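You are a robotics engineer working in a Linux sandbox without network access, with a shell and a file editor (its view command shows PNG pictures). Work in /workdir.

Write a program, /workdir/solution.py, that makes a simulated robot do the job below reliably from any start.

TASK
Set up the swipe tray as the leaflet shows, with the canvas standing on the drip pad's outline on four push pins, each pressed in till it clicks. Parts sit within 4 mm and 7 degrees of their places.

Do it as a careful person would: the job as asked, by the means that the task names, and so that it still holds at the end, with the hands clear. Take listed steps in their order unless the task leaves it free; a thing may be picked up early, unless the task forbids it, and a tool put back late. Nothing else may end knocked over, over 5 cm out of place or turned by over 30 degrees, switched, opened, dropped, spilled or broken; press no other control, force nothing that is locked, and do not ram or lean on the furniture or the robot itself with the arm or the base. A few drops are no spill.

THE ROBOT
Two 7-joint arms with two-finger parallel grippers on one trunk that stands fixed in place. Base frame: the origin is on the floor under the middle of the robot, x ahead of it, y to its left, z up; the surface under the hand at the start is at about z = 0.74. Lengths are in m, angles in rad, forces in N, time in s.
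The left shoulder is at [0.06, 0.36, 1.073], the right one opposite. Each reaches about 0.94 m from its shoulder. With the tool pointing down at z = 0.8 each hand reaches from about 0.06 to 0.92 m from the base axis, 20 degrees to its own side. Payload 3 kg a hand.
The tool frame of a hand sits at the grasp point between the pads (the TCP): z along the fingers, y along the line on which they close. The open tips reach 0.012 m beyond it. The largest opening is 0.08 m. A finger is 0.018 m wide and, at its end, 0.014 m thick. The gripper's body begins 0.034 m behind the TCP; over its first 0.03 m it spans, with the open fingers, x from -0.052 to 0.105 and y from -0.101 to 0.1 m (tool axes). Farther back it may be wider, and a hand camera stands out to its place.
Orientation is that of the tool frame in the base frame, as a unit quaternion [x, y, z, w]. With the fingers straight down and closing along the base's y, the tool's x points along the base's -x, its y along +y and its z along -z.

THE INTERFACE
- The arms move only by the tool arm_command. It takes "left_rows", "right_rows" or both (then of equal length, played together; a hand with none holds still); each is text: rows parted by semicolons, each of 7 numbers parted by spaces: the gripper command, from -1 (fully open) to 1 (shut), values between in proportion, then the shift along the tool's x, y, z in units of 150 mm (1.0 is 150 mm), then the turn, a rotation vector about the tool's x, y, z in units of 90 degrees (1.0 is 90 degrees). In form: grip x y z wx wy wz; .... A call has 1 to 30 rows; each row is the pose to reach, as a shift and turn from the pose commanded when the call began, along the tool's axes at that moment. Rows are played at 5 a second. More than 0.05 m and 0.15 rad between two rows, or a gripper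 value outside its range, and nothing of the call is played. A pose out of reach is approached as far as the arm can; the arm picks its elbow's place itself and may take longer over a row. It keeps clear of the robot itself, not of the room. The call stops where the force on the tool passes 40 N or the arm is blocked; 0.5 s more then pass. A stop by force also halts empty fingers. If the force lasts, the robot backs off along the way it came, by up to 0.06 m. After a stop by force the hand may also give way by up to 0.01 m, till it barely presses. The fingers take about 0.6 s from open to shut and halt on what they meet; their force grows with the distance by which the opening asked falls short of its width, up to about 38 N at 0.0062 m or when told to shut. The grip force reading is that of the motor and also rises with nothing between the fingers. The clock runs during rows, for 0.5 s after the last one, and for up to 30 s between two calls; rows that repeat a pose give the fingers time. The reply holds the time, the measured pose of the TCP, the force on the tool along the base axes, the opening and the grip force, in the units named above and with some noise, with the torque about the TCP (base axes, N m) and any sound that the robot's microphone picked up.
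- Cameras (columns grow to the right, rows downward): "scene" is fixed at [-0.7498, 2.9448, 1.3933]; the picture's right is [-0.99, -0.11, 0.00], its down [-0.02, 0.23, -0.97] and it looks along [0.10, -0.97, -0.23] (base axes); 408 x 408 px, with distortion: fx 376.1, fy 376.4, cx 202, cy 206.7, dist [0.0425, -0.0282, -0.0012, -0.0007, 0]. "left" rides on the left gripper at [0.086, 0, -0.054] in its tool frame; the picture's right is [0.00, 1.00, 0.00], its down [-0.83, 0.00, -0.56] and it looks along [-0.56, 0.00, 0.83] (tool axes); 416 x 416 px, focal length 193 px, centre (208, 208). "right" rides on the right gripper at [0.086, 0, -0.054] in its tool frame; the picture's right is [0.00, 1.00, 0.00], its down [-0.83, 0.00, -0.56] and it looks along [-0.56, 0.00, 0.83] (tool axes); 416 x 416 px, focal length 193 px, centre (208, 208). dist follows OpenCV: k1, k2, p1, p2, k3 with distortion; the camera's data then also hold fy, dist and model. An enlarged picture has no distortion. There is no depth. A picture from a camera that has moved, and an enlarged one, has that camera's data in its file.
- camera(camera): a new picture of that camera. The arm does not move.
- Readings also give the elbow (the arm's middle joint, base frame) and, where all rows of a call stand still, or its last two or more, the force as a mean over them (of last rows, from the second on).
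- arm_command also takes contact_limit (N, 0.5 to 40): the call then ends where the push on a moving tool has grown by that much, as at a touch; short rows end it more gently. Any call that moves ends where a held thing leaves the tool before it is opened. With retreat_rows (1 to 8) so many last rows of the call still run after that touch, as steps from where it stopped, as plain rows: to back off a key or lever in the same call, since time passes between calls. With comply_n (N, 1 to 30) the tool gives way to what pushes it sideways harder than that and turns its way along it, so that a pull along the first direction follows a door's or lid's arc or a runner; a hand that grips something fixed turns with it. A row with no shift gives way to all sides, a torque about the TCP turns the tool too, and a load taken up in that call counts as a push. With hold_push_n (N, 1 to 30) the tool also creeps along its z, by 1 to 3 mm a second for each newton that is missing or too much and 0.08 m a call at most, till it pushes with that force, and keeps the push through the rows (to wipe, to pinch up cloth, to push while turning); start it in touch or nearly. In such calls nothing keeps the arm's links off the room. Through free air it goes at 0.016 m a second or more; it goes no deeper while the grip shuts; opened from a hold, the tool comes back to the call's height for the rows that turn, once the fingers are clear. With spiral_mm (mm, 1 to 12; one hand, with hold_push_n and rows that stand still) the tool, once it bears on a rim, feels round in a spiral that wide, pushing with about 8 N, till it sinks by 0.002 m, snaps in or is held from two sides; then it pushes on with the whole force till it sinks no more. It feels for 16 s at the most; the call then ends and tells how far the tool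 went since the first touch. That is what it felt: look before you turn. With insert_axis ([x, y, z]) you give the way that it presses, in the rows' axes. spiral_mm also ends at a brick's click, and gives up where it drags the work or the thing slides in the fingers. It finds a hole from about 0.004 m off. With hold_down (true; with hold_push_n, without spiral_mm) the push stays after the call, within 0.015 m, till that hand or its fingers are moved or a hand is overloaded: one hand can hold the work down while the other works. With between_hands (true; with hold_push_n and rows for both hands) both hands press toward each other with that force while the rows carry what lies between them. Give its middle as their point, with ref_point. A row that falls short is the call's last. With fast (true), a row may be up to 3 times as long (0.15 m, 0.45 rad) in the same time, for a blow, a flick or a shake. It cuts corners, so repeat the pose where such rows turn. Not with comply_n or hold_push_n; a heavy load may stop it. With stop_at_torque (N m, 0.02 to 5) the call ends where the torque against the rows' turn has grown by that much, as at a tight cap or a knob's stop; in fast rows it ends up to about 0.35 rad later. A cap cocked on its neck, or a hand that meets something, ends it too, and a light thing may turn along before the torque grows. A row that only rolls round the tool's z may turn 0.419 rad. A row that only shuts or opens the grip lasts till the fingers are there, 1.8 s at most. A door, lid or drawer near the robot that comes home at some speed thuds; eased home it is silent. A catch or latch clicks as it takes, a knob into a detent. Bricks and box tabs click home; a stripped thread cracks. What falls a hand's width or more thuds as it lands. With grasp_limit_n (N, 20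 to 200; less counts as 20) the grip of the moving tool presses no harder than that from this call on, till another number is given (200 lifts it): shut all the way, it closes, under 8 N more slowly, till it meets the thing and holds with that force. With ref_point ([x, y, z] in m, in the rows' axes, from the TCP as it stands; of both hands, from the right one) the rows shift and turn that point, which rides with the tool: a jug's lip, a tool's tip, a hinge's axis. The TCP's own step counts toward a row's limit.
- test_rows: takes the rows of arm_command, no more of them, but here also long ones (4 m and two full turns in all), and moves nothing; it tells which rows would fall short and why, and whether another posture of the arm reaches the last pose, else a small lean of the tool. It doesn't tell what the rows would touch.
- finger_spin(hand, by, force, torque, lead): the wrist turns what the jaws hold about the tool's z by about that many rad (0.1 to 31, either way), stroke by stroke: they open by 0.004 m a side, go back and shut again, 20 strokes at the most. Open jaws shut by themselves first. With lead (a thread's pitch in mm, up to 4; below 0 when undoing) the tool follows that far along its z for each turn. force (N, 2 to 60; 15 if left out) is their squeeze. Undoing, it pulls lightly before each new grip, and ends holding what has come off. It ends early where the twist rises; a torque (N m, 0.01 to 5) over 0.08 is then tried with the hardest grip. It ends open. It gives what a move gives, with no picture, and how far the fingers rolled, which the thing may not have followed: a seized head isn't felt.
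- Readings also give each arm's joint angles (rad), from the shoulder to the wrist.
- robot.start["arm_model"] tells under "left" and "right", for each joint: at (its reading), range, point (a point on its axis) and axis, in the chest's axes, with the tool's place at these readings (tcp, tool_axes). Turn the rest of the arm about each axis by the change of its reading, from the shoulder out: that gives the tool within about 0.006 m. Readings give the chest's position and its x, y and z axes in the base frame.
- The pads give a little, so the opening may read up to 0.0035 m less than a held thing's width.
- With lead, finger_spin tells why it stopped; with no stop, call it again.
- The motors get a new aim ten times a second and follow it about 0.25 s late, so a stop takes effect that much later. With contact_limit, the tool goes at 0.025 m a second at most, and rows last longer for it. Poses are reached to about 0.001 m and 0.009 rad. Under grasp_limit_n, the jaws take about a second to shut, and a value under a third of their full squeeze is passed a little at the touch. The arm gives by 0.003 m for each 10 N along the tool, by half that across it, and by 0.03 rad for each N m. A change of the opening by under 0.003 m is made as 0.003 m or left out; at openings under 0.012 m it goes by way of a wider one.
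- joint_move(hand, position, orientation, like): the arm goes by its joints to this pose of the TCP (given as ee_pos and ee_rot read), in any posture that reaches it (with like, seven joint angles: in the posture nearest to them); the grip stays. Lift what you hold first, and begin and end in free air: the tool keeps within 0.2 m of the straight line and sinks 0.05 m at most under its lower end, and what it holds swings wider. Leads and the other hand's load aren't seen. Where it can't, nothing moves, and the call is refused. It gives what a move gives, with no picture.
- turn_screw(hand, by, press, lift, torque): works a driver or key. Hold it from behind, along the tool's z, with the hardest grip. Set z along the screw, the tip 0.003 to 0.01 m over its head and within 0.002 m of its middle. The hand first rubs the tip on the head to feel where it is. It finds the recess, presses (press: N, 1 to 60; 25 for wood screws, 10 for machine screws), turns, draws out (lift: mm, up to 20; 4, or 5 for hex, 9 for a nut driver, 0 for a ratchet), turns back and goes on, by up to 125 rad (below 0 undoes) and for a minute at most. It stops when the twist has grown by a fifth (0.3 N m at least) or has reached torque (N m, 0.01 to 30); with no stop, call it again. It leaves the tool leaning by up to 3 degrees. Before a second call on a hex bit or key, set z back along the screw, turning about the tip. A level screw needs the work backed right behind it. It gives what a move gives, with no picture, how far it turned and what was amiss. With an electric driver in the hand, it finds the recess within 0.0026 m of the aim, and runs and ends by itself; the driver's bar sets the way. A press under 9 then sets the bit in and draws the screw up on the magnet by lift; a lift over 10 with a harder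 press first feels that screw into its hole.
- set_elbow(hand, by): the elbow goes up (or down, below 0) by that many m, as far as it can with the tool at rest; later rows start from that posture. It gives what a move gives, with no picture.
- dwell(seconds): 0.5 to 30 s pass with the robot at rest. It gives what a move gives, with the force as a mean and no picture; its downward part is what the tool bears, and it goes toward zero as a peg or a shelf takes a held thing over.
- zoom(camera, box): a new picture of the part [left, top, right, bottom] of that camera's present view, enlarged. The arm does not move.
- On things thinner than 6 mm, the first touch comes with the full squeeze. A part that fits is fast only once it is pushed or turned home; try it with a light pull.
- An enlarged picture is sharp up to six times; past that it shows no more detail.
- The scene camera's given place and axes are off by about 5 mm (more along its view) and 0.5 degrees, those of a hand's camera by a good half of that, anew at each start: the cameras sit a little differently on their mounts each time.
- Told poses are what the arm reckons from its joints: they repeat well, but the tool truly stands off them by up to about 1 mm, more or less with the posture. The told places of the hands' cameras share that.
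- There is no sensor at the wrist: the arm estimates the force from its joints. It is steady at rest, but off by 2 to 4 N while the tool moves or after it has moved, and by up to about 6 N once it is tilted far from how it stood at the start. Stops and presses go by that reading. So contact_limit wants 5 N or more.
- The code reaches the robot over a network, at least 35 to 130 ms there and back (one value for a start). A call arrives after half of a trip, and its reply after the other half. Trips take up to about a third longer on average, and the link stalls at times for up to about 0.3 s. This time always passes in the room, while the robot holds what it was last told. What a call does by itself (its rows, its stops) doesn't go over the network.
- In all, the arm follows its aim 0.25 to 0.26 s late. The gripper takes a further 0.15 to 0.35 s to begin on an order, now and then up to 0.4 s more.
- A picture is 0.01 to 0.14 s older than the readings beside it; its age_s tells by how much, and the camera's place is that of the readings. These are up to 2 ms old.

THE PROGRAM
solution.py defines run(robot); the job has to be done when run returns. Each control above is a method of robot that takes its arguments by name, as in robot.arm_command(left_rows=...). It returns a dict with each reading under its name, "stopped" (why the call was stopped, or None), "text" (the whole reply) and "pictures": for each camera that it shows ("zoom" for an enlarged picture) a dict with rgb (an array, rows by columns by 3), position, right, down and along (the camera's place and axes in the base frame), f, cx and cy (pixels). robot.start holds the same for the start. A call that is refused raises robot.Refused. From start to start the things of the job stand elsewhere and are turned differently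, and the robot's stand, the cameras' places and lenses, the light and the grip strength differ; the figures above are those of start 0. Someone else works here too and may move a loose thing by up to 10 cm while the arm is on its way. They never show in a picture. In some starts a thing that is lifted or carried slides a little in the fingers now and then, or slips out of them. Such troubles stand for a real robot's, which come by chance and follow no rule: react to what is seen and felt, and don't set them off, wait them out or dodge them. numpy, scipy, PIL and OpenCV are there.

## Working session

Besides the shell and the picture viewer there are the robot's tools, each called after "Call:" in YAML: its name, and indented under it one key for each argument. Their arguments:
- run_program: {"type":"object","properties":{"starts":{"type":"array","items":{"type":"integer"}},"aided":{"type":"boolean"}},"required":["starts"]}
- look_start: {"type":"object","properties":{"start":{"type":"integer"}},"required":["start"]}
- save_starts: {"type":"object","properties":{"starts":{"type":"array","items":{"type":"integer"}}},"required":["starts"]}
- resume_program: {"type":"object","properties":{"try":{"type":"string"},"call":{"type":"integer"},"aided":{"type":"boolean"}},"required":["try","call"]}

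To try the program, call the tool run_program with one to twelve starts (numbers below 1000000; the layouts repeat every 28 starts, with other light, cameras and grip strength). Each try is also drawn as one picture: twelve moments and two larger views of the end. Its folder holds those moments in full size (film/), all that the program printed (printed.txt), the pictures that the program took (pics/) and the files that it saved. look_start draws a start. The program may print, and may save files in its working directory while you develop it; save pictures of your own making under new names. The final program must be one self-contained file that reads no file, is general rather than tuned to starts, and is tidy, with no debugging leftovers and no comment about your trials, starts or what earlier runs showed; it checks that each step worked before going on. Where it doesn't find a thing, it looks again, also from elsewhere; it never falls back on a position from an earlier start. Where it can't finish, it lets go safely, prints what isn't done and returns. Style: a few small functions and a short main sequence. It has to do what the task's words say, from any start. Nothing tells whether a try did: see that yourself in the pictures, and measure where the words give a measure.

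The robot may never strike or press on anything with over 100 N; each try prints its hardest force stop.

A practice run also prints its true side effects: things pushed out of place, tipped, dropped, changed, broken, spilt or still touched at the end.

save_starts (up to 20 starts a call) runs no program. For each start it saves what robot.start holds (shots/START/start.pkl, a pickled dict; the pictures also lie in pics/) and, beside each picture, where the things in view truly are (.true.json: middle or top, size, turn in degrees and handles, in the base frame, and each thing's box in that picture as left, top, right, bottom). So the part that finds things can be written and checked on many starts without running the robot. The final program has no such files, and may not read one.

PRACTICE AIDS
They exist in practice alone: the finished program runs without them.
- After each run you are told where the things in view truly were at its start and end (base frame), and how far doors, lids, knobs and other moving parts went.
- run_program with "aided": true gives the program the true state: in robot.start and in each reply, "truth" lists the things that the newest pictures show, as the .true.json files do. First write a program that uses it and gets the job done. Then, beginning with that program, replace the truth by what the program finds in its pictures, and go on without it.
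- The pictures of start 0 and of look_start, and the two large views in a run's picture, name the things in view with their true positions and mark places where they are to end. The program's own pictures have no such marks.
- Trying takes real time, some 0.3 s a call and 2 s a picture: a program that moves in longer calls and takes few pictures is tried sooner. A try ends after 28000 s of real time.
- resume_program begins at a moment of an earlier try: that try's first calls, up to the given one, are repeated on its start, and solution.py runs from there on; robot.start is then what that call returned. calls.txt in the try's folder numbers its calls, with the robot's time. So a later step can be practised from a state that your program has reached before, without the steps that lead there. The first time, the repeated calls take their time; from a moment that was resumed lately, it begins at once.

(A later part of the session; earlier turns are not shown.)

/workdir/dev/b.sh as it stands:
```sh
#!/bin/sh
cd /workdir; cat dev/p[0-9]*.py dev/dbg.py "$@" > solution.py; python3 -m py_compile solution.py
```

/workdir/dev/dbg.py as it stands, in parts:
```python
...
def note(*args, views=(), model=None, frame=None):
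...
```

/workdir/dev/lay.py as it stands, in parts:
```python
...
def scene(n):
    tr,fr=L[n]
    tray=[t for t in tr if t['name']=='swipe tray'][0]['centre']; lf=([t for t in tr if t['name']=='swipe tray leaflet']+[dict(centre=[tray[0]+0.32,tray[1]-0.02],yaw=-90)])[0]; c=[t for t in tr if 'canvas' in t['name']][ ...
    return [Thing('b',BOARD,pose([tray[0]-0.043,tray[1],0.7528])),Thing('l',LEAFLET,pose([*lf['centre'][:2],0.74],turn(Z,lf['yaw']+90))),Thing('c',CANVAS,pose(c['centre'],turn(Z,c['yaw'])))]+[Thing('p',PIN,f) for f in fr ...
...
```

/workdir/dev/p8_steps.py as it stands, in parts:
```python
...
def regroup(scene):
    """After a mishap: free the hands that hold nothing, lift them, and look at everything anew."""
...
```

```bash
cd /workdir; cat dev/p6_scene.py dev/p7_handle.py
```

```text
# ---------------------------------------------------------------- finding things

STANDPOINTS = ((0, 5), (-60, 25), (50, 25), (-20, 35), (-100, 20))


class Scene:
    """The two arms and what is known of the table: the board, the leaflets, loose parts and parts that are set."""

    def __init__(self, robot):
        self.arms = self.left, self.right = Arm(robot, "left"), Arm(robot, "right")
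        self.board = Thing("board", BOARD, pose((0.48, 0, 0.753)))
        self.leaflets, self.loose, self.set = [], [], []
        self.pinned, self.unclicked = (), []
        self.empty, self.spurned = [], []
        self.clutter = 0.27

    def inventory(self):
        """What is still to be found: its name, model, number and the side where it is likely to lie."""
        parts = [("pin", PIN, len(HOLES) - len(self.pinned), 300), ("canvas", canvas_model(self.pinned), 1, 300),
                 *[(name, model, 1, -300) for name, model in {**POTS, "card": CARD, "stylus": STYLUS}.items()]]
        return [(name, model, count - len(self.named(name)), y) for name, model, count, y in parts]

    def named(self, name):
        return [thing for thing in self.loose + self.set if thing.name == name]

    def find(self, name):
        if not self.named(name):
            raise Trouble(f"the {name} is not to be found")
        return self.named(name)[0]

    def finish(self, thing):
        if thing in self.loose:
            self.loose.remove(thing)
            self.set.append(thing)

    def at(self, x, y, z=0):
        return apply(self.board.frame, mm(x, y, z))

    def holder(self, thing):
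        return next((arm for arm in self.arms if arm.held is thing), None)

    def standing(self):
        return [thing for thing in self.loose + self.set if not self.holder(thing)]

    def floor(self, things=(), clutter=0):
        limits = Thing("limits", LIMITS, self.board.frame)
        return Ground([self.board, limits, *self.leaflets, *things], self.at(0, 0, TABLE)[2] + clutter)

    def ground(self):
        """The map of all things, raised to the clutter's height while they are not known."""
        return self.floor(self.standing(), self.clutter)

    def arms_for(self, thing):
        """Both arms, the nearer one first."""
        return self.arms if apply(inverse(self.board.frame), thing.place)[1] > -0.12 else self.arms[::-1]

    def park(self, arm):
        place = np.array([0.32, self.board.place[1] + 0.53 * arm.sign, 1.12])
        if np.linalg.norm(arm.tool[:3, 3] - place) > 0.11:
            arm.go(turned(pose(place, DOWN), (0, -45, 45)), self.ground())

    def use(self, arm):
        """Make way for an arm; gives the ground for it to move over."""
        self.park(self.right if arm is self.left else self.left)
        return self.ground()

    def mask(self, view):
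        """Hide in a view all things whose place is known."""
        for thing in self.leaflets + self.loose + self.set:
            view.hide(apply(thing.frame, thing.model.hull))
        return view


def glance(scene, arm, point, radius, distance, standpoint):
    """A picture of a place from a standpoint (yaw, lean), or from the nearest that the arm can take."""
    if arm.held and arm.held.name == "canvas":
        arm = scene.right if arm is scene.left else scene.left
    offers = grid((0, -20, 20, -45, 45), (0, 12)) + standpoint
    goals = [arm.aimed(point, distance, arm.sign * yaw, lean) for yaw, lean in offers]
    arm.go(goals, scene.use(arm), np.abs(offers - standpoint).sum(1) / 10)
    return arm.zoom(point, radius)


def board_in(scene, view):
    """Measure the board's place in a view; what lies on it has gone along. Tells whether it was seen."""
    old, reaches = scene.board.frame, (8, 5, 3, 2, 1.5)
    frame, agreement = fit(BOARD, old, [view], reaches, FLAT)
    if agreement < 0.42:
        starts = search(BOARD, turned(old, range(-15, 16, 3)), cube(8, 20, 0), [view], 0.006)[:4]
        frame, agreement = best_of(fit(BOARD, start, [view], reaches, FLAT) for start in starts)
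    note('board', frame, agreement, frame[:3, 3] - old[:3, 3], views=[view] if agreement < 0.5 else (), model=BOARD)
    if agreement < 0.35:
        return False
    if np.abs(untwist(inverse(old) @ frame) * [1, 1, 1, 0, 0, 0.25]).max() > 0.004:
        for thing in scene.standing():
            if apply(thing.frame, thing.model.hull)[:, 2].min() > scene.at(0, 0, TABLE + 5)[2]:
                thing.frame = frame @ inverse(old) @ thing.frame
    scene.board.frame = frame
    return True


def find_board(scene, arm):
    for standpoint in STANDPOINTS:
        if board_in(scene, glance(scene, arm, scene.at(50, 0), 0.35, 0.5, standpoint)):
            return
    raise Trouble("the swipe board is not to be seen")


def find_leaflets(scene):
    """Put the leaflets that stand behind the board on the map."""
    for standpoint in ((0, 35), (-20, 35), (15, 40)):
        view = glance(scene, scene.left, scene.at(380, 200, 80), 1, 0.56, standpoint)
        frames = [turned(pose(scene.at(x, y, TABLE)), range(-20, 21, 2)) for x, y in ((430, 0), (580, 480))]
        fits = [best_of(fit(LEAFLET, start, [view], (12, 8, 6, 5), FLAT)
                        for start in search(LEAFLET, options, cube(8, 18, 0), [view], 0.008)) for options in frames]
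        for frame, agreement in fits: note('leaflet', frame, agreement, views=[view], model=LEAFLET)
        scene.leaflets = [Thing("leaflet", LEAFLET, frame) for frame, agreement in fits if agreement > 0.5]
        if fits[0][1] > 0.6:
            scene.clutter = min(scene.clutter, 0.13)
            return
    raise Trouble("the leaflet is not to be seen")


def calibrate(scene, arm):
    """Find how an arm's camera sits on its mount, and the exact place of the pad."""
    for yaw in (0, 20, -20):
        views = [glance(scene, arm, scene.board.place, 0.15, distance, (yaw + by, lean))
                 for distance, by, lean in ((0.36, 0, 0), (0.3, -70, 38), (0.3, 50, 33))]
        arm.go([pose(scene.at(0, 0, 160), turn(Y, 40) @ DOWN)], scene.floor())
        fingers = arm.zoom(arm.tool[:3, 3], 0.06)
        fingers.free[:] = 1
        mount, pad, misfit = solve_mount(scene.board.frame, views, arm.tool, fingers)
        note('cal', untwist(mount), pad, misfit * 1000, views=views + [fingers], model=PAD)
        if misfit < 0.0012:
            arm.mount, scene.board.frame = mount, pad
            white = np.nanmedian([view.colours(apply(pad, cube(20, 3, 0))) for view in views], (0, 1))
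            arm.balance = white.mean() / white
            return
    raise Trouble(f"the {arm.side} camera could not be set by the pad")


def sightings(scene, model, views, centre):
    """The frames at which a model seems to rest in the views of a zone, with their scores."""
    slack = max(0.003, model.radius / 14)
    spots = centre + cube(1200 * slack, int(0.22 / slack), 0)
    spots[:, 2] = scene.floor().height(spots)
    middle = np.mean(model.attitudes[:, 2, 3]) * Z
    tints = np.sort(np.nan_to_num([model.tint(view.colours(spots + middle, 1.5)) for view in views]), 0)[-2:]
    x, y, z = apply(inverse(scene.board.frame), spots).T
    keep = (tints[0] > 0.2) & (z < 0.02)
    weights = np.sqrt(tints.mean(0)[keep]) * np.where((np.abs(y) < 0.19) & (x > 0.1) & (x < 0.18), 0.7, 1)[keep]
    spots = spots[keep]
    tiles = np.round((spots - centre)[:, :2] / (36 * slack)) @ [1, 100]
    found = []
    for tile, attitude in itertools.product(np.unique(tiles), model.attitudes):
        places = spots[tiles == tile]
        table = scores(model, shifted(attitude, places.mean(0)), places - places.mean(0), views, slack)
        table *= weights[tiles == tile]
        found += [(shifted(attitude, places[k]), table[k]) for k in np.argsort(-table)[:30]]
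    for perch in model.perches:
        frame = scene.board.frame @ perch
        found.append((frame, scores(model, frame, cube(1.5, 1), views, slack).max() + 0.05))
    return found


def distinct(scene, model, found):
    """The best sighting of each place, the best first; places that have disappointed count less."""
    found = [(frame, score * 0.8 ** sum(np.linalg.norm(frame[:3, 3] - place) < 0.02 for place in scene.empty))
             for frame, score in found]
    peaks = []
    for frame, score in sorted(found, key=lambda entry: -entry[1]):
        if score > 0.2 and all(np.linalg.norm(frame[:3, 3] - other[:3, 3]) > 1.05 * model.radius for other, _ in peaks):
            peaks.append((frame, score))
    return peaks


def survey(scene):
    """Find the board and all loose parts: each on its own side first, and the doubtful ones everywhere."""
    scene.loose = [arm.held for arm in scene.arms if arm.held]
    scene.clutter = max(scene.clutter, 0.13)
    find_board(scene, scene.left)
    find_leaflets(scene)
    wanted = [(name, model, count, y) for name, model, count, y in scene.inventory() if count > 0]
    found = {name: [] for name, *_ in wanted}
    views = {}
    for attempt, (name, model, count, y) in itertools.product(range(4), wanted):
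        peaks = distinct(scene, model, found[name])[:count]
        if len(peaks) == count and peaks[-1][1] > (0.3 if name == "canvas" else 0.5) - 0.08 * attempt:
            continue
        zone = (y, 0, -y, y)[attempt] if y or attempt == 0 else (0, 300, -300, 0)[attempt]
        key = zone, attempt == 3
        if key not in views:
            arm = scene.right if zone < 0 else scene.left
            views[key] = [scene.mask(glance(scene, arm, scene.at(75, zone), 0.3, 0.46, standpoint))
                          for standpoint in STANDPOINTS[2 * key[1]:][:3]]
            note('survey', zone, scene.board.frame, views=views[key])
        found[name] += sightings(scene, model, views[key], scene.at(75, zone))
    for name, model, count, _ in wanted:
        peaks = distinct(scene, model, found[name])
        note('found', name, *itertools.chain(*peaks[:count + 1]))
        scene.loose += [Thing(name, model, frame) for frame, _ in peaks[:count]]
    scene.clutter = 0


# ---------------------------------------------------------------- looking closely

def squared(frame, across):
    """A round part's frame, spun so that its y axis lies as near as it can to across."""
    axis = frame[:3, 2]
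    x = unit(np.cross(across if abs(axis @ across) < 0.9 else np.roll(across, 1), axis))
    return pose(frame[:3, 3], np.column_stack([x, np.cross(axis, x), axis]))


def close_views(scene, arms, point, radius, lean=28):
    """Two enlarged pictures of a place from different sides."""
    ground = scene.ground()
    options = grid(radius + np.array([0.14, 0.22]), range(-150, 181, 30), lean + np.array([-13, 0, 12]))
    for arm in arms:
        goals = np.array([arm.aimed(point, *option) for option in options])
        eyes = (goals @ arm.camera)[:, :3, 3]
        free = ground.clears(carried(goals, np.concatenate(hand_points(0.08))), 16, 0.02)
        hidden = ~ground.clears(np.linspace(point, eyes, 40, axis=1)[:, 8:], 2, 0)
        postures, costs = arm.postures(goals, ground)
        costs = np.where(free, costs + 8 * options[:, 0] + np.abs(options[:, 2] - lean) / 40 + 20 * hidden, np.inf)
        costs += np.random.random(len(costs)) * 0.3 * len(scene.empty)
        sights = unit(eyes - point)
        pairs = costs[:, None] + costs + 40 * np.maximum(sights @ sights.T - 0.75, 0)
        if np.isfinite(pairs.min()):
            views = []
            for k in np.unravel_index(pairs.argmin(), pairs.shape):
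                arm.travel(goals[k], postures[k], scene.use(arm))
                views.append(arm.zoom(point, radius))
            return views
    raise Trouble("there is no place to look from")


def measure(scene, thing, views):
    """Find a part near its supposed place in the views; tells whether it was seen."""
    model = thing.model
    frames = turned(thing.frame, [0] if model.round and model is not STYLUS else range(-12, 13, 3))
    if model.radius < 0.04:
        frames += [pose(thing.place, attitude[:3, :3]) for attitude in (np.eye(4), *model.attitudes)]
    frame, agreement = locate(model, frames, cube(3, 5, 2), views)
    note('inspect', thing.name, frame, agreement, frame[:3, 3] - thing.place, views=views, model=model)
    if agreement > 0.45:
        level = unit(np.cross(Z, frame[:3, 2])) if angle(frame[:3, 2], Z) % 175 > 5 else Y
        thing.frame = squared(frame, level) if model.round else frame
    return agreement > 0.45


def inspect(scene, thing):
    """Measure a part, and its near neighbours, from close by."""
    radius = thing.model.radius
    views = close_views(scene, scene.arms_for(thing), thing.place, radius + 0.035)
    if not measure(scene, thing, views):
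        scene.empty.append(thing.place)
        if thing in scene.set:
            scene.set.remove(thing)
        raise Trouble(f"the {thing.name} is not where it was")
    for other in scene.loose:
        if other is not thing and other.model is PIN and np.linalg.norm(other.place - thing.place) < radius + 0.035:
            measure(scene, other, views)
    return views


def confirm(thing, view):
    """Make sure by one picture that a part has not been moved; gives the frame at which it shows."""
    frame, agreement = fit(thing.model, thing.frame, [view], (2, 1.5) + FINE, FLAT)
    note('confirm', thing.name, frame, agreement, frame[:3, 3] - thing.place, views=[view], model=thing.model)
    if agreement < 0.35 or np.linalg.norm(frame[:3, 3] - thing.place) > 0.004:
        raise Trouble(f"the {thing.name} has been moved")
    return frame


def weigh_up(arm):
    """Measure how the part lies in the fingers."""
    thing, model = arm.held, arm.held.model
    if arm.width < 0.002:
        raise Trouble(f"the {thing.name} has slipped out")
    view = arm.zoom(thing.place, model.radius + 0.012)
    frame, agreement = locate(model, [thing.frame], cube(3, 1), [view])
    if agreement < 0.5:
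        pivot = arm.tool[:3, 3]
        swung = [pose(pivot, turn(axis, by)) @ pose(-pivot) @ thing.frame
                 for axis in arm.tool[:3, 1:3].T for by in range(-40, 41, 8)]
        frame, agreement = best_of([(frame, agreement), locate(model, swung, cube(3, 3), [view])])
    note('in hand', thing.name, inverse(arm.tool) @ frame, agreement, untwist(inverse(thing.frame) @ frame), arm.width, views=[view], model=model, frame=frame)
    if agreement > 0.3:
        arm.take(thing, squared(frame, arm.tool[:3, 1]) if model.round else frame)


# ---------------------------------------------------------------- picking and placing

def set_down(scene, arm, goal):
    """Lower the held part to its goal."""
    tool = goal @ inverse(arm.hold)
    arm.move(shifted(tool, 0.0003 * Z), contact_limit=8)
    note('down', arm.tool[:3, 3] - tool[:3, 3], arm.force / 1000)
    if arm.tool[2, 3] > tool[2, 3] + 0.003:
        raise Trouble(f"the {arm.held.name} has met something on its way down")


class Seat:
    """Where a part may be put: its frames on a base, how far the hand may lean there, and how it goes in."""

    def __init__(self, base, model, frames, lean=70, put=set_down):
        self.base, self.lean, self.put = base, lean, put
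        self.frames = (np.reshape(frames, (-1, 1, 4, 4)) @ model.spins).reshape(-1, 4, 4)

    @property
    def goals(self):
        return self.base.frame @ self.frames

    def bears(self, thing, metres=0.0033, degrees=5):
        """Whether the part sits here."""
        off = inverse(thing.frame) @ self.goals
        cosines = off[:, 2, 2] if thing.model.round else np.trace(off[:, :3, :3], axis1=1, axis2=2) / 2 - 0.5
        return np.any((np.linalg.norm(off[:, :3, 3], axis=1) < metres) & (cosines > np.cos(np.radians(degrees))))


def leaning(tools):
    """How far each tool pose leans from straight down (degrees), and what that costs."""
    leans, rolls = np.degrees(np.arccos(np.clip(-tools[..., 2, 2], -1, 1))), np.abs(tools[..., 2, 1])
    return leans, np.where(rolls < 0.3, (leans / 40) ** 2 + 3 * rolls, np.inf)


def appraise(arm, ground, tools, widths, lean=70, efforts=0):
    """For tool poses round a part: the cost (endless where it won't do), the posture and the fingers' margin."""
    leans, costs = leaning(tools)
    costs = np.where(leans < lean, costs + efforts, np.inf)
    room, postures = np.zeros(len(tools), int), np.zeros((len(tools), 7))
    possible = np.isfinite(costs)
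    room[possible] = ground.room(tools[possible], np.broadcast_to(widths, len(tools))[possible])
    costs = np.where(room > 0, costs + 3 / np.maximum(room, 1), np.inf)
    order = np.argsort(costs)[:np.isfinite(costs).sum()]
    total = np.full(len(tools), np.inf)
    for first in range(0, len(order), 100):
        batch = order[first:first + 100]
        if first and total.min() < costs[batch[0]] + 0.5:
            break
        postures[batch], strain = arm.postures(tools[batch], ground)
        total[batch] = costs[batch] + strain
    return total, postures, room


def plan(scene, ground, arm, thing, seat, allowed):
    """The cheapest allowed grasp that also lets the part be put on the seat: cost, pose, posture, width, margin."""
    model, goals = thing.model, seat.goals
    leans, ahead = leaning(goals[::len(goals) // 300 * 2 + 1, None] @ model.grasps[allowed])
    ahead = np.where(leans < seat.lean, ahead, np.inf).min(0)
    which = np.tile(np.flatnonzero(allowed), len(model.spins))
    ahead = np.tile(ahead, len(model.spins))
    tools = (thing.frame @ model.spins[:, None] @ model.grasps[allowed]).reshape(-1, 4, 4)
    efforts = model.efforts[which] + ahead
    for tool in scene.spurned:
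        efforts = efforts + 3 * (np.abs(tools - tool) * [1, 1, 1, 40] < 0.25).all((1, 2))
    best = (np.inf,)
    for _ in range(12):
        costs, postures, room = appraise(arm, ground, tools, model.widths[which], efforts=efforts)
        for k in np.argsort(costs)[:6]:
            if costs[k] + 0.5 >= best[0]:
                return best
            grasp, width = model.grasps[which[k]], model.widths[which[k]]
            cost = costs[k] - ahead[k] + appraise(arm, ground, goals @ grasp, width, seat.lean)[0].min()
            best = min(best, (cost, tools[k], postures[k], width, room[k]), key=lambda option: option[0])
            efforts[which == which[k]] = np.inf
    return best


def pick(scene, arm, thing, tool, posture, width, room):
    model = thing.model
    scene.spurned.append(tool)
    arm.travel(shifted(tool, model.hover), posture, scene.use(arm))
    arm.grip(opening_for(width, room))
    confirm(thing, arm.zoom(thing.place, model.radius + 0.01))
    arm.reach(tool, contact_limit=10)
    arm.grip(0, grasp_limit_n=model.squeeze)
    note('gripped', arm.side, thing.name, arm.tool, inverse(arm.tool) @ thing.frame, width, arm.width, room)
    if not max(0.002, width - 0.014) < arm.width < width + 0.004:
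        raise Trouble(f"the fingers missed the {thing.name}")
    arm.take(thing, thing.frame)
    arm.reach(shifted(tool, model.hover))
    weigh_up(arm)
    scene.spurned.pop()


def base_is_there(scene, arm, base, goal):
    """From above a goal, measure its base anew; tells whether that lay still."""
    if base is not scene.board:
        view = arm.zoom(goal[:3, 3], 0.06)
        view.hide(apply(arm.held.frame, arm.held.model.hull))
        base.frame = confirm(base, view)
        return True
    old, view = base.frame, scene.mask(arm.look())
    frame, agreement = fit(BOARD, old, [view], (5, 3, 2, 1.5), FLAT)
    shift = apply(frame @ inverse(old), goal[:3, 3]) - goal[:3, 3]
    note('base', frame, agreement, shift, views=[view], model=BOARD)
    if agreement > 0.45 and np.linalg.norm(shift) < 0.004:
        base.frame = frame
        return True
    return False


def deliver(scene, arm, seat):
    """Carry the held part to a seat, put it in and let go."""
    thing, doubted = arm.held, False
    for _ in range(4):
        ground, hold = scene.use(arm), arm.hold
        tools = seat.goals @ inverse(hold)
        costs, postures, room = appraise(arm, ground, tools, arm.width + 0.002, seat.lean)
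        best = costs.argmin()
        if not np.isfinite(costs[best]):
            raise Trouble(f"the {thing.name} cannot be put down as it is held")
        arm.travel(shifted(tools[best], thing.model.hover), postures[best], ground)
        weigh_up(arm)
        if not base_is_there(scene, arm, seat.base, seat.goals[best]) and not doubted:
            find_board(scene, arm)
            doubted = True
        elif angle(hold[:3, 2], arm.hold[:3, 2]) < 5 and np.linalg.norm(hold[:3, 3] - arm.hold[:3, 3]) < 0.005:
            goal = seat.goals[best]
            if thing.model.round:
                goal = squared(goal, thing.frame[:3, 1])
            arm.reach(shifted(goal @ inverse(arm.hold), thing.model.hover))
            note('over', goal, arm.tool, room[best])
            seat.put(scene, arm, goal)
            arm.held = None
            arm.grip(opening_for(arm.width + 0.002, room[best]))
            return arm.reach(shifted(arm.tool, thing.model.hover))
    raise Trouble(f"the {thing.name} does not keep still")


def rests(scene, thing, tilt, seat=None):
    """Free places for a part at a tilt; given a seat, those from which it can be lifted straight into that."""
    model = thing.model
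    ground = scene.floor([other for other in scene.standing() if other is not thing])
    spots = [*[(x, y, BOARD_TOP) for x in (-55, 0, 55, 110) for y in (-355, -300, -245, 245, 300, 355)],
             *[(x, y, 0) for x in (-40, 40) for y in (-60, 0, 60)]]
    disc = np.concatenate([ring(part * (model.radius + 0.012), 0.002, 40)[0] for part in (0, 0.3, 0.6, 1)])
    spots = [spot for spot in spots if ground.clears(scene.at(*spot) + disc, 8, 0)]
    spots = sorted(spots, key=lambda spot: np.linalg.norm(scene.at(*spot) - thing.place))
    frames = np.array([shifted(frame, mm(*spot)) for spot in spots[:4 if tilt else None]
                       for frame in model.resting(tilt, 30)]).reshape(-1, 4, 4)
    if seat and len(frames):
        grasp, width = model.grasps[0], model.widths[0]
        arm = min(scene.arms_for(thing), key=lambda arm: appraise(arm, ground, seat.goals @ grasp, width)[0].min())
        costs = np.array([appraise(arm, ground, scene.board.frame @ frame @ model.spins @ grasp, width)[0].min()
                          for frame in frames])
        frames = frames[costs < costs.min() + 0.7]
    return Seat(scene.board, model, frames)


def routes(scene, thing, seat):
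    """The seat, then the rests by way of which a part can get there, each with the grasps that it allows."""
    model = thing.model
    yield seat, model.firm
    if thing.name != "canvas":
        if len(model.tilts) > 1:
            yield rests(scene, thing, model.tilts[0], seat), model.firm
        else:
            yield Seat(scene.board, model, model.perches), model.firm
        yield rests(scene, thing, min(model.tilts, key=lambda tilt: abs(tilt - 90))), np.full(len(model.firm), True)


def advance(scene, thing, seat, toll):
    """Move a part once: to its seat, or else to a rest on the way. Each detour costs the toll."""
    if not scene.holder(thing):
        ground, best = scene.ground(), (np.inf,)
        for rank, (goal, allowed) in enumerate(routes(scene, thing, seat)):
            for extra, arm in enumerate(scene.arms_for(thing)):
                if len(goal.frames) and rank * toll + extra + 3 < best[0]:
                    cost, *grasp = plan(scene, ground, arm, thing, goal, allowed)
                    note('plan', thing.name, rank, arm.side, cost)
                    best = min(best, (cost + rank * toll + extra, arm, grasp, rank), key=lambda option: option[0])
            if best[0] < (rank + 1) * toll + 3:
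                break
        if not np.isfinite(best[0]):
            raise Trouble(f"the {thing.name} cannot be gripped where it lies")
        pick(scene, best[1], thing, *best[2])
    arm, ground = scene.holder(thing), scene.ground()
    for goal, _ in routes(scene, thing, seat):
        if np.isfinite(appraise(arm, ground, goal.goals @ inverse(arm.hold), arm.width + 0.002, goal.lean)[0]).any():
            return deliver(scene, arm, goal)
    raise Trouble(f"the {thing.name} cannot be put down as it is held")


def install(scene, thing, seat, **tolerance):
    """Move a part until it is seen to sit on its seat."""
    for moves in range(1, 7):
        if not scene.holder(thing):
            inspect(scene, thing)
            if seat.bears(thing, **tolerance):
                return
        advance(scene, thing, seat, 4 * moves)
        if thing not in scene.loose + scene.set:
            return
    raise Trouble(f"the {thing.name} does not come to sit")
```

```bash
cd /workdir; cat dev/p8_steps.py dev/p9_main.py; cat dev/vw.py dev/lay.py dev/sv.py
```

```text
# ---------------------------------------------------------------- the pins

def lay_canvas(scene):
    """Have the canvas lie face down on the pad, which bears all its corners."""
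    canvas = scene.find("canvas")
    seat = Seat(scene.board, canvas.model, turned(pose(mm(0, 0, 8.5)), (-90, 90)), lean=15)
    install(scene, canvas, seat, metres=0.012, degrees=8)
    return canvas


def push_till_click(arm):
    """Push down in small steps until a click is heard or the force is high, then take the load off."""
    arm.clicked = False
    free = arm.force[2]
    for _ in range(14):
        if arm.clicked or abs(arm.force[2]) > 31 or arm.move(shifted(arm.tool, -0.0015 * Z)):
            break
        note('   push', arm.tool[2, 3], arm.force / 1000)
    for _ in range(3):
        if abs(arm.force[2]) > 5:
            arm.move(shifted(arm.tool, abs(arm.force[2]) * 0.00027 * Z))
    note('   eased', arm.tool[2, 3], arm.force / 1000, arm.clicked)
    return arm.clicked


def press_in(scene, arm, goal):
    """Feel the held pin into its hole and press it home; from then on it belongs to the canvas."""
    canvas, tool = scene.find("canvas"), goal @ inverse(arm.hold)
    aim = np.zeros(3)
    for _ in range(5):
        arm.move(shifted(tool, aim + 0.016 * Z))
        arm.move(shifted(tool, aim + 0.012 * Z))
        free = arm.force
        arm.move(shifted(tool, aim + 0.002 * Z), step=0.002, contact_limit=12)
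        note('feel', aim, arm.tool[:3, 3] - tool[:3, 3], (arm.force - free) / 1000)
        if arm.tool[2, 3] < tool[2, 3] + 0.0077:
            break
        aim += 0.001 * unit((arm.force - free) * [1, 1, 0])
    else:
        raise Trouble("the pin does not find its hole")
    hole = min(HOLES, key=lambda hole: np.linalg.norm(apply(canvas.frame, mm(*hole, 20)) - goal[:3, 3]))
    if not push_till_click(arm):
        scene.unclicked.append(hole)
    scene.loose.remove(arm.held)
    scene.pinned = tuple(sorted((*scene.pinned, hole)))
    canvas.model = canvas_model(scene.pinned)


def press_home(scene, canvas, hole):
    """Press once more, with the shut fingers, on a pin that has not clicked."""
    arm, top = scene.left, apply(canvas.frame, mm(*hole, 31.5 + 11))
    arm.go(turned(pose(top + 0.04 * Z, DOWN), range(0, 360, 30)), scene.use(arm))
    arm.grip(0, grasp_limit_n=200)
    arm.move(shifted(arm.tool, -0.04 * Z), contact_limit=8)
    if push_till_click(arm) or arm.tool[2, 3] < top[2] + 0.001:
        scene.unclicked.remove(hole)
    arm.reach(shifted(arm.tool, 0.05 * Z))


def pin_canvas(scene):
    """Press pins into the canvas until each corner has one that has clicked."""
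    for _ in range(2 * len(HOLES)):
        held = [pin for pin in scene.named("pin") if scene.holder(pin)]
        canvas = scene.find("canvas") if held else lay_canvas(scene)
        if scene.unclicked and not held:
            press_home(scene, canvas, scene.unclicked[0])
        elif len(scene.pinned) < len(HOLES):
            seats = [pose(mm(*hole, 20)) for hole in HOLES if hole not in scene.pinned]
            pin = min(held or scene.named("pin") or [scene.find("pin")], key=lambda pin: pin.tilt)
            install(scene, pin, Seat(canvas, PIN, seats, lean=13, put=press_in))
        else:
            return
    raise Trouble("a pin does not click")


# ---------------------------------------------------------------- turning the canvas over

def thickness_grip(side, flip):
    """The right hand's pose in a level canvas's place, on its -y bar between the pins and clear of the tube."""
    return pose(mm(35.5 * side, -95.5, 0), np.column_stack([flip * X, -flip * Z, Y]))


def tipped(degrees):
    """The move, in the board's frame, that tips the standing canvas up about the far rim of its +y pins."""
    pivot = mm(0, 97.5, 1.15)
    return pose(pivot * [1, 1, 0], turn(X, -degrees)) @ pose(-pivot)


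def spatula_path(grip, flip):
    """Poses that lower the tipped canvas on the lower finger of the open hand and draw that out from under it."""
    path = []
    for degrees, pitch, along in np.linspace((15.8, 25, -3.5), (-0.5, 45, 6), 24):
        edge = apply(tipped(degrees), (grip[0, 3], -0.1015, 0.023))
        axes = turn(X, -pitch) @ grip[:3, :3]
        path.append(pose(edge - axes @ mm(0, 40 * flip, along), axes))
    return path + [shifted(path[-1], mm(0, -8 * k, 6 * k)) for k in (0.5, 1, 2, 3)]


def hand_over(scene, canvas):
    """The left hand lifts the canvas, and the right one takes it across its thickness."""
    left, right, ground = scene.left, scene.right, scene.use(scene.left)
    air = scene.board.frame @ pose(mm(0, 0, 200))
    options = list(itertools.product((-1, 1), (-1, 1)))
    takes = np.array([air @ thickness_grip(side, flip) for side, flip in options])
    lays = np.array([scene.board.frame @ spatula_path(thickness_grip(-side, -flip), -flip)[-5] for side, flip in options])
    postures, costs = right.postures(takes, ground)
    best = np.argmin(costs + right.postures(lays, ground)[1])
    note('takes', costs, right.postures(lays, ground)[1], postures[best] / 1000)
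    seat = Seat(scene.board, canvas.model, turned(pose(mm(0, 0, 200)), (-90, 90)), lean=15)
    allowed = apply(inverse(air) @ canvas.frame, canvas.model.grasps[:, :3, 3])[:, 1] > 0.06
    cost, *grasp = plan(scene, ground, left, canvas, seat, allowed)
    if not np.isfinite(cost + costs[best]):
        raise Trouble("the canvas cannot be handed over")
    pick(scene, left, canvas, *grasp)
    goal = min(seat.goals, key=lambda goal: angle(goal[:3, 0], canvas.frame[:3, 0]))
    left.reach(goal @ inverse(left.hold))
    right.grip(0.08)
    right.travel(takes[best] @ pose(mm(0, 0, -80)), postures[best], scene.floor(scene.loose + scene.set))
    weigh_up(left)
    take = canvas.frame @ inverse(goal) @ takes[best]
    note('weight', left.robot.dwell(seconds=1)['left_wrist_force'], views=[right.look()])
    right.reach(take, contact_limit=10)
    right.grip(0, grasp_limit_n=200)
    note('taken', right.width, left.force / 1000, right.force / 1000, views=[right.look(), left.look()])
    if not 0.012 < right.width < 0.02:
        raise Trouble("the right hand missed the canvas")
    right.take(canvas, canvas.frame)
    left.held = None
    left.grip(0.045)
    left.reach(shifted(left.tool, 0.06 * Z))


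def stand_up(scene, canvas):
    """Roll the canvas face up in the right hand and let it down onto its pins."""
    left, right = scene.left, scene.right
    watch = [left.aimed(canvas.place, 0.42, yaw, 35) for yaw in (-80, -60, -45)]
    left.go(watch, scene.floor(scene.loose + scene.set), np.arange(3))
    if canvas.tilt < 90:
        sense = 1 if right.posture[6] < np.mean([right.chain.low[6], right.chain.high[6]]) else -1
        note('roll', right.posture / 1000, sense)
        right.play([pose(canvas.place, turn(right.tool[:3, 2], sense * by)) @ pose(-canvas.place) @ right.tool
                    for by in range(6, 181, 6)])
        note('rolled', right.posture / 1000, canvas.frame, right.width)
    view = left.zoom(canvas.place, 0.15)
    frame, agreement = locate(canvas.model, turned(canvas.frame, range(-9, 10, 3)), cube(3, 3, 2), [view])
    note('rolled', frame, agreement, frame[:3, 3] - canvas.place, views=[view], model=canvas.model)
    if right.width < 0.01:
        raise Trouble("the canvas has slipped out")
    if agreement > 0.3:
        right.take(canvas, frame)
    board_in(scene, scene.mask(left.look()))
    goal = min((scene.board.frame @ frame for frame in CANVAS_PLACES), key=lambda goal: angle(goal[:3, 0], canvas.frame[:3, 0]))
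    grip = inverse(scene.board.frame) @ goal @ inverse(right.hold)
    flip = np.sign(grip[0, 0])
    start = scene.board.frame @ tipped(25) @ grip
    right.reach(shifted(start, 0.04 * Z))
    note('tipped', views=[left.zoom(goal[:3, 3], 0.2)])
    right.move(start, step=0.004)
    note('feet', right.force / 1000, views=[left.zoom(goal[:3, 3], 0.2)])
    right.held = None
    right.play([right.tool] * 12, np.linspace(0.019, 0.08, 12).tolist())
    note('open', right.force / 1000, views=[left.zoom(goal[:3, 3], 0.2), right.look()])
    path = [scene.board.frame @ tool for tool in spatula_path(thickness_grip(grip[0, 3] / 0.0355, flip), flip)]
    for part in (path[:12], path[12:24], path[24:]):
        stopped = right.play(part)
        note('spatula', stopped, right.force / 1000, views=[left.zoom(goal[:3, 3], 0.2), right.look()])
    right.reach(shifted(right.tool, 0.1 * Z))
    canvas.frame = goal


CANVAS_PLACES = turned(pose(mm(0, 0, 31.5), DOWN), (-90, 90))


def nudge(scene, canvas, goal):
    """Push the side of the standing canvas that sticks out most back to its line, with both open fingers."""
    sides = [goal @ pose(mm(0, 0, -1.5), turn(Z, yaw)) @ pose(mm(half, 0, 0))
             for yaw, half in ((0, 101.5), (90, 76), (180, 101.5), (270, 76))]
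    outs = [apply(inverse(side) @ canvas.frame @ inverse(goal) @ side, mm((0, -50, 0), (0, 50, 0)))[:, 0].max()
            for side in sides]
    side, out = sides[np.argmax(outs)], max(outs)
    across = apply(inverse(side), canvas.place)[1]
    tools = np.array([side @ pose((out + 0.019, across, 0), turn(Z, yaw)) for yaw in (0, 180)])
    ground = scene.ground()
    for arm in scene.arms:
        costs, postures, _ = appraise(arm, ground, tools, 0.08)
        if np.isfinite(costs.min()):
            tool, way = tools[costs.argmin()], -side[:3, 0]
            arm.travel(shifted(tool, 0.05 * Z), postures[costs.argmin()], scene.use(arm))
            arm.grip(0.08)
            arm.reach(tool, contact_limit=10)
            arm.move(shifted(tool, (out + 0.01) * way), step=0.003, contact_limit=10)
            arm.move(shifted(arm.tool, -0.006 * way))
            canvas.frame = shifted(canvas.frame, 0.7 * out * way)
            return arm.reach(shifted(arm.tool, 0.05 * Z))
    raise Trouble("the canvas cannot be pushed to its place")


def stand_canvas(scene):
    """Have the canvas stand face up on the pad's outline."""
    canvas = scene.find("canvas")
    if scene.holder(canvas) is not scene.right and canvas.tilt < 90:
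        hand_over(scene, lay_canvas(scene))
    if scene.holder(canvas):
        stand_up(scene, canvas)
    seat = Seat(scene.board, canvas.model, CANVAS_PLACES)
    for pushes in range(10):
        inspect(scene, canvas)
        if seat.bears(canvas, 0.0018 + 0.0002 * pushes, 2):
            return scene.finish(canvas)
        nudge(scene, canvas, min(seat.goals, key=lambda goal: angle(goal[:3, 0], canvas.frame[:3, 0])))
    raise Trouble("the canvas does not come to its place")


# ---------------------------------------------------------------- the whole job

SEATS = {**{f"{colour} pot": [pose(mm(*well, TRAY_FLOOR + 22.5))] for colour, well in WELLS.items()},
         "card": turned(pose(mm(*SLOT, TRAY_FLOOR + 37.6)), (-90, 90)), "stylus": [pose(mm(*TUBE, TRAY_FLOOR + 65))]}


def put_in(scene, name):
    """Have a pot, the card or the stylus sit in its place on the tray."""
    thing = scene.find(name)
    install(scene, thing, Seat(scene.board, thing.model, SEATS[name]))
    scene.finish(thing)


def regroup(scene):
    """After a mishap: free the hands that hold nothing, lift them, and look at everything anew."""
    for arm in scene.arms:
        if arm.width < 0.002:
            arm.held = None
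        if not arm.held and arm.opening < 0.002:
            arm.grip(min(arm.width + 0.012, 0.08))
        if arm.tool[2, 3] < scene.at(0, 0, 130)[2]:
            arm.move(shifted(arm.tool, 0.06 * Z))
    survey(scene)


def get_ready(scene):
    find_board(scene, scene.left)
    find_leaflets(scene)
    for arm in scene.arms:
        calibrate(scene, arm)
    survey(scene)


def persist(scene, step, *arguments):
    """Do a step, starting afresh after each mishap; tells whether it was done."""
    for attempt in range(7):
        try:
            if attempt and step is not get_ready:
                regroup(scene)
            note('STEP', step.__name__, *arguments, attempt, time.process_time())
            step(scene, *arguments)
            return True
        except (Trouble, scene.left.robot.Refused) as trouble:
            note('TROUBLE', trouble)
            print(f"Trying again: {trouble}.")
    return False


def run(robot):
    robot = Counted(robot)
    scene = Scene(robot)
    steps = [(get_ready,), (pin_canvas,), (stand_canvas,), *[(put_in, name) for name in SEATS]]
    for step in steps:
        if not persist(scene, *step):
            break
    for arm in scene.arms:
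        scene.park(arm)
import sys,glob,json,pickle,os,time
for _f in sorted(glob.glob('/workdir/dev/p[0-9]*.py')): exec(compile(open(_f).read(),_f,'exec'))
np.set_printoptions(precision=4,suppress=True,linewidth=200)
def mk(d):
    v=View.__new__(View); v.__dict__.update(d); v.rgb=v.rgb.astype(np.float32); v.blurred={}; v.free=d.get('free',np.ones(v.rgb.shape[:2],np.uint8)); return v
def load(path,mount=np.eye(4)):
    c=json.load(open(path[:-4]+'.json')); c['rgb']=cv2.imread(path)[:,:,::-1].copy(); return View(c,mount)
def rect(v,O,ex,ey,xr,yr,res,grid=0.01):
    xs=np.arange(xr[0],xr[1],res); ys=np.arange(yr[0],yr[1],res)
    P=np.array(O)+xs[None,:,None]*np.array(ex)+ys[:,None,None]*np.array(ey)
    uv=v.pixels(P).astype(np.float32)
    im=cv2.remap(np.ascontiguousarray(v.rgb[:,:,::-1]).astype(np.uint8),uv[...,0],uv[...,1],cv2.INTER_CUBIC)
    if grid:
        o=im.copy()
        for k in range(int(np.ceil(xr[0]/grid)),int(np.floor(xr[1]/grid))+1):
            x=int(round((k*grid-xr[0])/res)); cv2.line(o,(x,0),(x,len(ys)),(0,0,255) if k%5==0 else (255,255,0),1); cv2.putText(im,'%g'%round(k*grid*1000),(x+1,10),0,0.3,(255,0,255))
        for k in range(int(np.ceil(yr[0]/grid)),int(np.floor(yr[1]/grid))+1):
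            y=int(round((k*grid-yr[0])/res)); cv2.line(o,(0,y),(len(xs),y),(0,0,255) if k%5==0 else (255,255,0),1); cv2.putText(im,'%g'%round(k*grid*1000),(0,y-1),0,0.3,(255,0,255))
        im=cv2.addWeighted(im,0.8,o,0.2,0)
    return im
def bgr(v): return np.ascontiguousarray(v.rgb[:,:,::-1]).astype(np.uint8)
def dots(im,uv,col=(0,0,255),k=1):
    for u,v in np.asarray(uv).reshape(-1,2):
        u,v=int(round((u+.5)*k-.5)),int(round((v+.5)*k-.5))
        if 0<=u<im.shape[1] and 0<=v<im.shape[0]: im[v,u]=col
    return im
def sheet(ims,n=4,path='/tmp/a.png',size=None,flip=False):
    ims=[i[::-1,::-1] if flip else i for i in ims]
    if size: ims=[cv2.resize(i,(size,size),interpolation=cv2.INTER_AREA) for i in ims]
    h=max(i.shape[0] for i in ims); w=max(i.shape[1] for i in ims)
    ims=[np.pad(i,((0,h-i.shape[0]),(0,w-i.shape[1]),(0,0))) for i in ims]
    while len(ims)%n: ims.append(ims[0]*0)
    cv2.imwrite(path,np.vstack([np.hstack(ims[i:i+n]) for i in range(0,len(ims),n)]))

def draw(v,model,frame,im=None,col=(0,0,255),k=1):
    im=cv2.resize(bgr(v),None,fx=k,fy=k) if im is None else im
    for i,(p,n,c,w) in enumerate(model.edges(frame,v,True)): dots(im,v.pixels(p),col if i==0 else (255,0,255),k)
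    return im
def big(v,m,f,k=2,half=None,fine=True):
    im=cv2.resize(bgr(v),None,fx=k,fy=k,interpolation=cv2.INTER_CUBIC)
    for i,(pp,n,cu,w) in enumerate(m.edges(f,v,fine)):
        for u in np.clip((v.pixels(pp)+.5)*k-.5,-9999,9999): cv2.circle(im,tuple(np.round(u).astype(int).tolist()),1,(0,0,255) if i==0 else (255,0,255),-1 if k>2 else 1)
    if half:
        c=np.clip((v.pixels(f[:3,3])*k).astype(int),half,int(416*k)-half); im=im[c[1]-half:c[1]+half,c[0]-half:c[0]+half]
    return im
def note(*a,**k): pass
def stored(run,k):
    d=pickle.load(open(glob.glob(f'/workdir/runs/{run}*')[0]+'/v%03d.pkl'%k,'rb')); d['views']=[mk(v) for v in d['views']]; d['model']=globals().get(d['model']); return d
def show(run,ks,n=5,size=380):
    ims=[]
    for k in ks:
        d=stored(run,k)
        for v in d['views']:
            im=(big(v,d['model'],d['frame'],2) if d['model'] else cv2.resize(bgr(v),None,fx=2,fy=2))
            im=im[::-1,::-1].copy(); cv2.putText(im,'%d %s'%(k,d['args'][0]),(8,40),0,1.3,(0,255,255),3); ims.append(im)
    sheet(ims,n,size=size)
from dev.vw import *
L=pickle.load(open('dev/layouts.pkl','rb'))
class Rb: pass
def scene(n):
    tr,fr=L[n]
    tray=[t for t in tr if t['name']=='swipe tray'][0]['centre']; lf=([t for t in tr if t['name']=='swipe tray leaflet']+[dict(centre=[tray[0]+0.32,tray[1]-0.02],yaw=-90)])[0]; c=[t for t in tr if 'canvas' in t['name']][0]
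    return [Thing('b',BOARD,pose([tray[0]-0.043,tray[1],0.7528])),Thing('l',LEAFLET,pose([*lf['centre'][:2],0.74],turn(Z,lf['yaw']+90))),Thing('c',CANVAS,pose(c['centre'],turn(Z,c['yaw'])))]+[Thing('p',PIN,f) for f in fr]
def arm(n,side='left'):
    r=Rb(); r.start=pickle.load(open(f'shots/{n}/start.pkl','rb')); return Arm(r,side)
def topview(th,c,half=0.06,k=2):
    n=int(2*half*1000); H=np.full((n,n),0.74)
    for t in th:
        P=apply(t.frame,t.model.skin if t.model.radius>0.05 else skin_of(t.model.solids,0.0005)); i=((P[:,:2]-c[:2]+half)*1000).astype(int); ok=((i>=0)&(i<n)).all(1)
        h=np.full((n,n),0.74); np.maximum.at(h,(i[ok,0],i[ok,1]),P[ok,2])
        if t.model.radius>0.05: h=cv2.morphologyEx(h,cv2.MORPH_CLOSE,np.ones((3,3)))
        H=np.maximum(H,h)
    return cv2.resize(cv2.applyColorMap(np.clip((H[::-1,::-1]-0.74)/0.04*255,0,255).astype(np.uint8),cv2.COLORMAP_TURBO),None,fx=k,fy=k,interpolation=0)
from dev.vw import *
def data(run):
    d=glob.glob(f'runs/{run}*')[0]; o=pickle.load(open(d+'/o.pkl','rb'))
    S=Scene.__new__(Scene); S.arms=[]; S.board=Thing('b',BOARD,o['board']); S.fixtures=[Thing('l',LEAFLET,f) for f in o['fix']]; S.loose=[];S.set=[];S.clutter=0
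    V={}
    for f in sorted(glob.glob(d+'/v*.pkl')):
        e=pickle.load(open(f,'rb'))
        if e['args'][0]=='survey': V[e['args'][1]]=[mk(v) for v in e['views']]
        if e['args'][0]=='leaflet': V['wide']=[mk(v) for v in e['views']]
    for side in ('left','right'):
        if side in V:
            w=np.nanmedian(np.concatenate([v.colours(apply(S.board.frame,cube(20,3,0))) for v in V[side]]),0)
            for v in V[side]: v.rgb=(v.rgb*(w.mean()/w)).astype(np.float32); v.blurred={}
    T={}
    for tr in o['truth']:
        for t in tr or []: T[(t['name'],tuple(t['centre']))]=t
    t=[t for t in T.values() if 'leaflet' in t['name']][0]
    S.fixtures=[Thing('l',LEAFLET,pose([*t['centre'][:2],0.74],turn(Z,t['yaw']+90))@pose(mm(55,0,0))),Thing('m',LEAFLET,pose(S.at(599,522,TABLE)))]
    return S,V,list(T.values())
RUNS=[f'015_start{n}' for n in (33,36,42,51,45,52,50)]
def match(T,key,f):
    c=f[:3,3]-(0.005*f[:3,2] if key=='pin' else 0)
    t=min([t for t in T if key in t['name']],key=lambda t:np.linalg.norm(c-t['centre']))
    return t,np.linalg.norm(c-t['centre'])*1000,angle(f[:3,2],Z)-t['tilt']
```

View /workdir/start0/pics/000_scene.png

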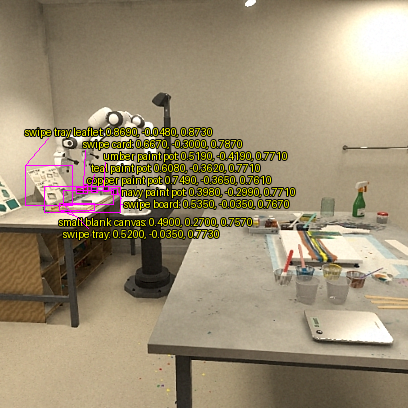

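```bash
cd /workdir; cat > dev/x_once.py <<'E'

def persist(scene, step, *arguments):
    for attempt in range(TRIES):
        try:
            if attempt and step is not get_ready:
                regroup(scene)
            note('STEP', step.__name__, *arguments, attempt, time.process_time())
            step(scene, *arguments)
            return True
        except (Trouble, scene.left.robot.Refused) as trouble:
            import traceback
            note('TROUBLE', trouble, ' < '.join('%s:%d' % (f.name, f.lineno) for f in traceback.extract_tb(trouble.__traceback__)[::-1]))
    return False
TRIES = 2
E
dev/b.sh dev/x_once.py; echo ok
```

```text
ok
```

Call:
run_program:
  starts: [0]

```text
start 0: the program ran to its end; ended at 159 s after 72 calls; force stops 0; side effects: sw canvas is still touched; picture: runs/016_start0/film.png
truly, at the start (base frame, m): small blank canvas middle [0.49, 0.27, 0.757], turned 0.0 degrees; white paint pot middle [0.516, -0.283, 0.771], turned 25.0 degrees; copper paint pot middle [0.749, -0.365, 0.761], turned 46.0 degrees; teal paint pot middle [0.608, -0.362, 0.771], turned -77.0 degrees; navy paint pot middle [0.398, -0.299, 0.771], turned -76.0 degrees; umber paint pot middle [0.519, -0.419, 0.771], turned 114.0 degrees; swipe card middle [0.667, -0.3, 0.787], turned 0.0 degrees; dotting stylus middle [0.665, -0.396, 0.814], turned -90.0 degrees; giant push pin middle [0.512, 0.399, 0.752], turned 14.0 degrees; giant push pin middle [0.652, 0.423, 0.752], turned 70.0 degrees; giant push pin middle [0.671, 0.253, 0.761], turned -122.0 degrees; giant push pin middle [0.719, 0.332, 0.756], turned -25.0 degrees; swipe tray middle [0.52, -0.035, 0.773], turned -90.0 degrees; swipe board middle [0.535, -0.035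, 0.767], turned -90.0 degrees; swipe tray leaflet middle [0.869, -0.048, 0.873], turned -91.0 degrees
truly, at the end (base frame, m): small blank canvas middle [0.281, 0.492, 1.114], turned 0.0 degrees; white paint pot middle [0.516, -0.283, 0.771], turned 25.0 degrees; copper paint pot middle [0.749, -0.365, 0.761], turned 46.0 degrees; teal paint pot middle [0.608, -0.362, 0.771], turned -77.0 degrees; navy paint pot middle [0.398, -0.299, 0.771], turned -76.0 degrees; umber paint pot middle [0.519, -0.419, 0.771], turned 114.0 degrees; yellow paint pot middle [0.398, -0.486, 0.761], turned -161.0 degrees; swipe card middle [0.667, -0.3, 0.787], turned 0.0 degrees; dotting stylus middle [0.665, -0.396, 0.814], turned -90.0 degrees; giant push pin middle [0.652, 0.423, 0.752], turned 70.0 degrees; giant push pin middle [0.671, 0.253, 0.761], turned -122.0 degrees; giant push pin middle [0.719, 0.332, 0.756], turned -25.0 degrees
```

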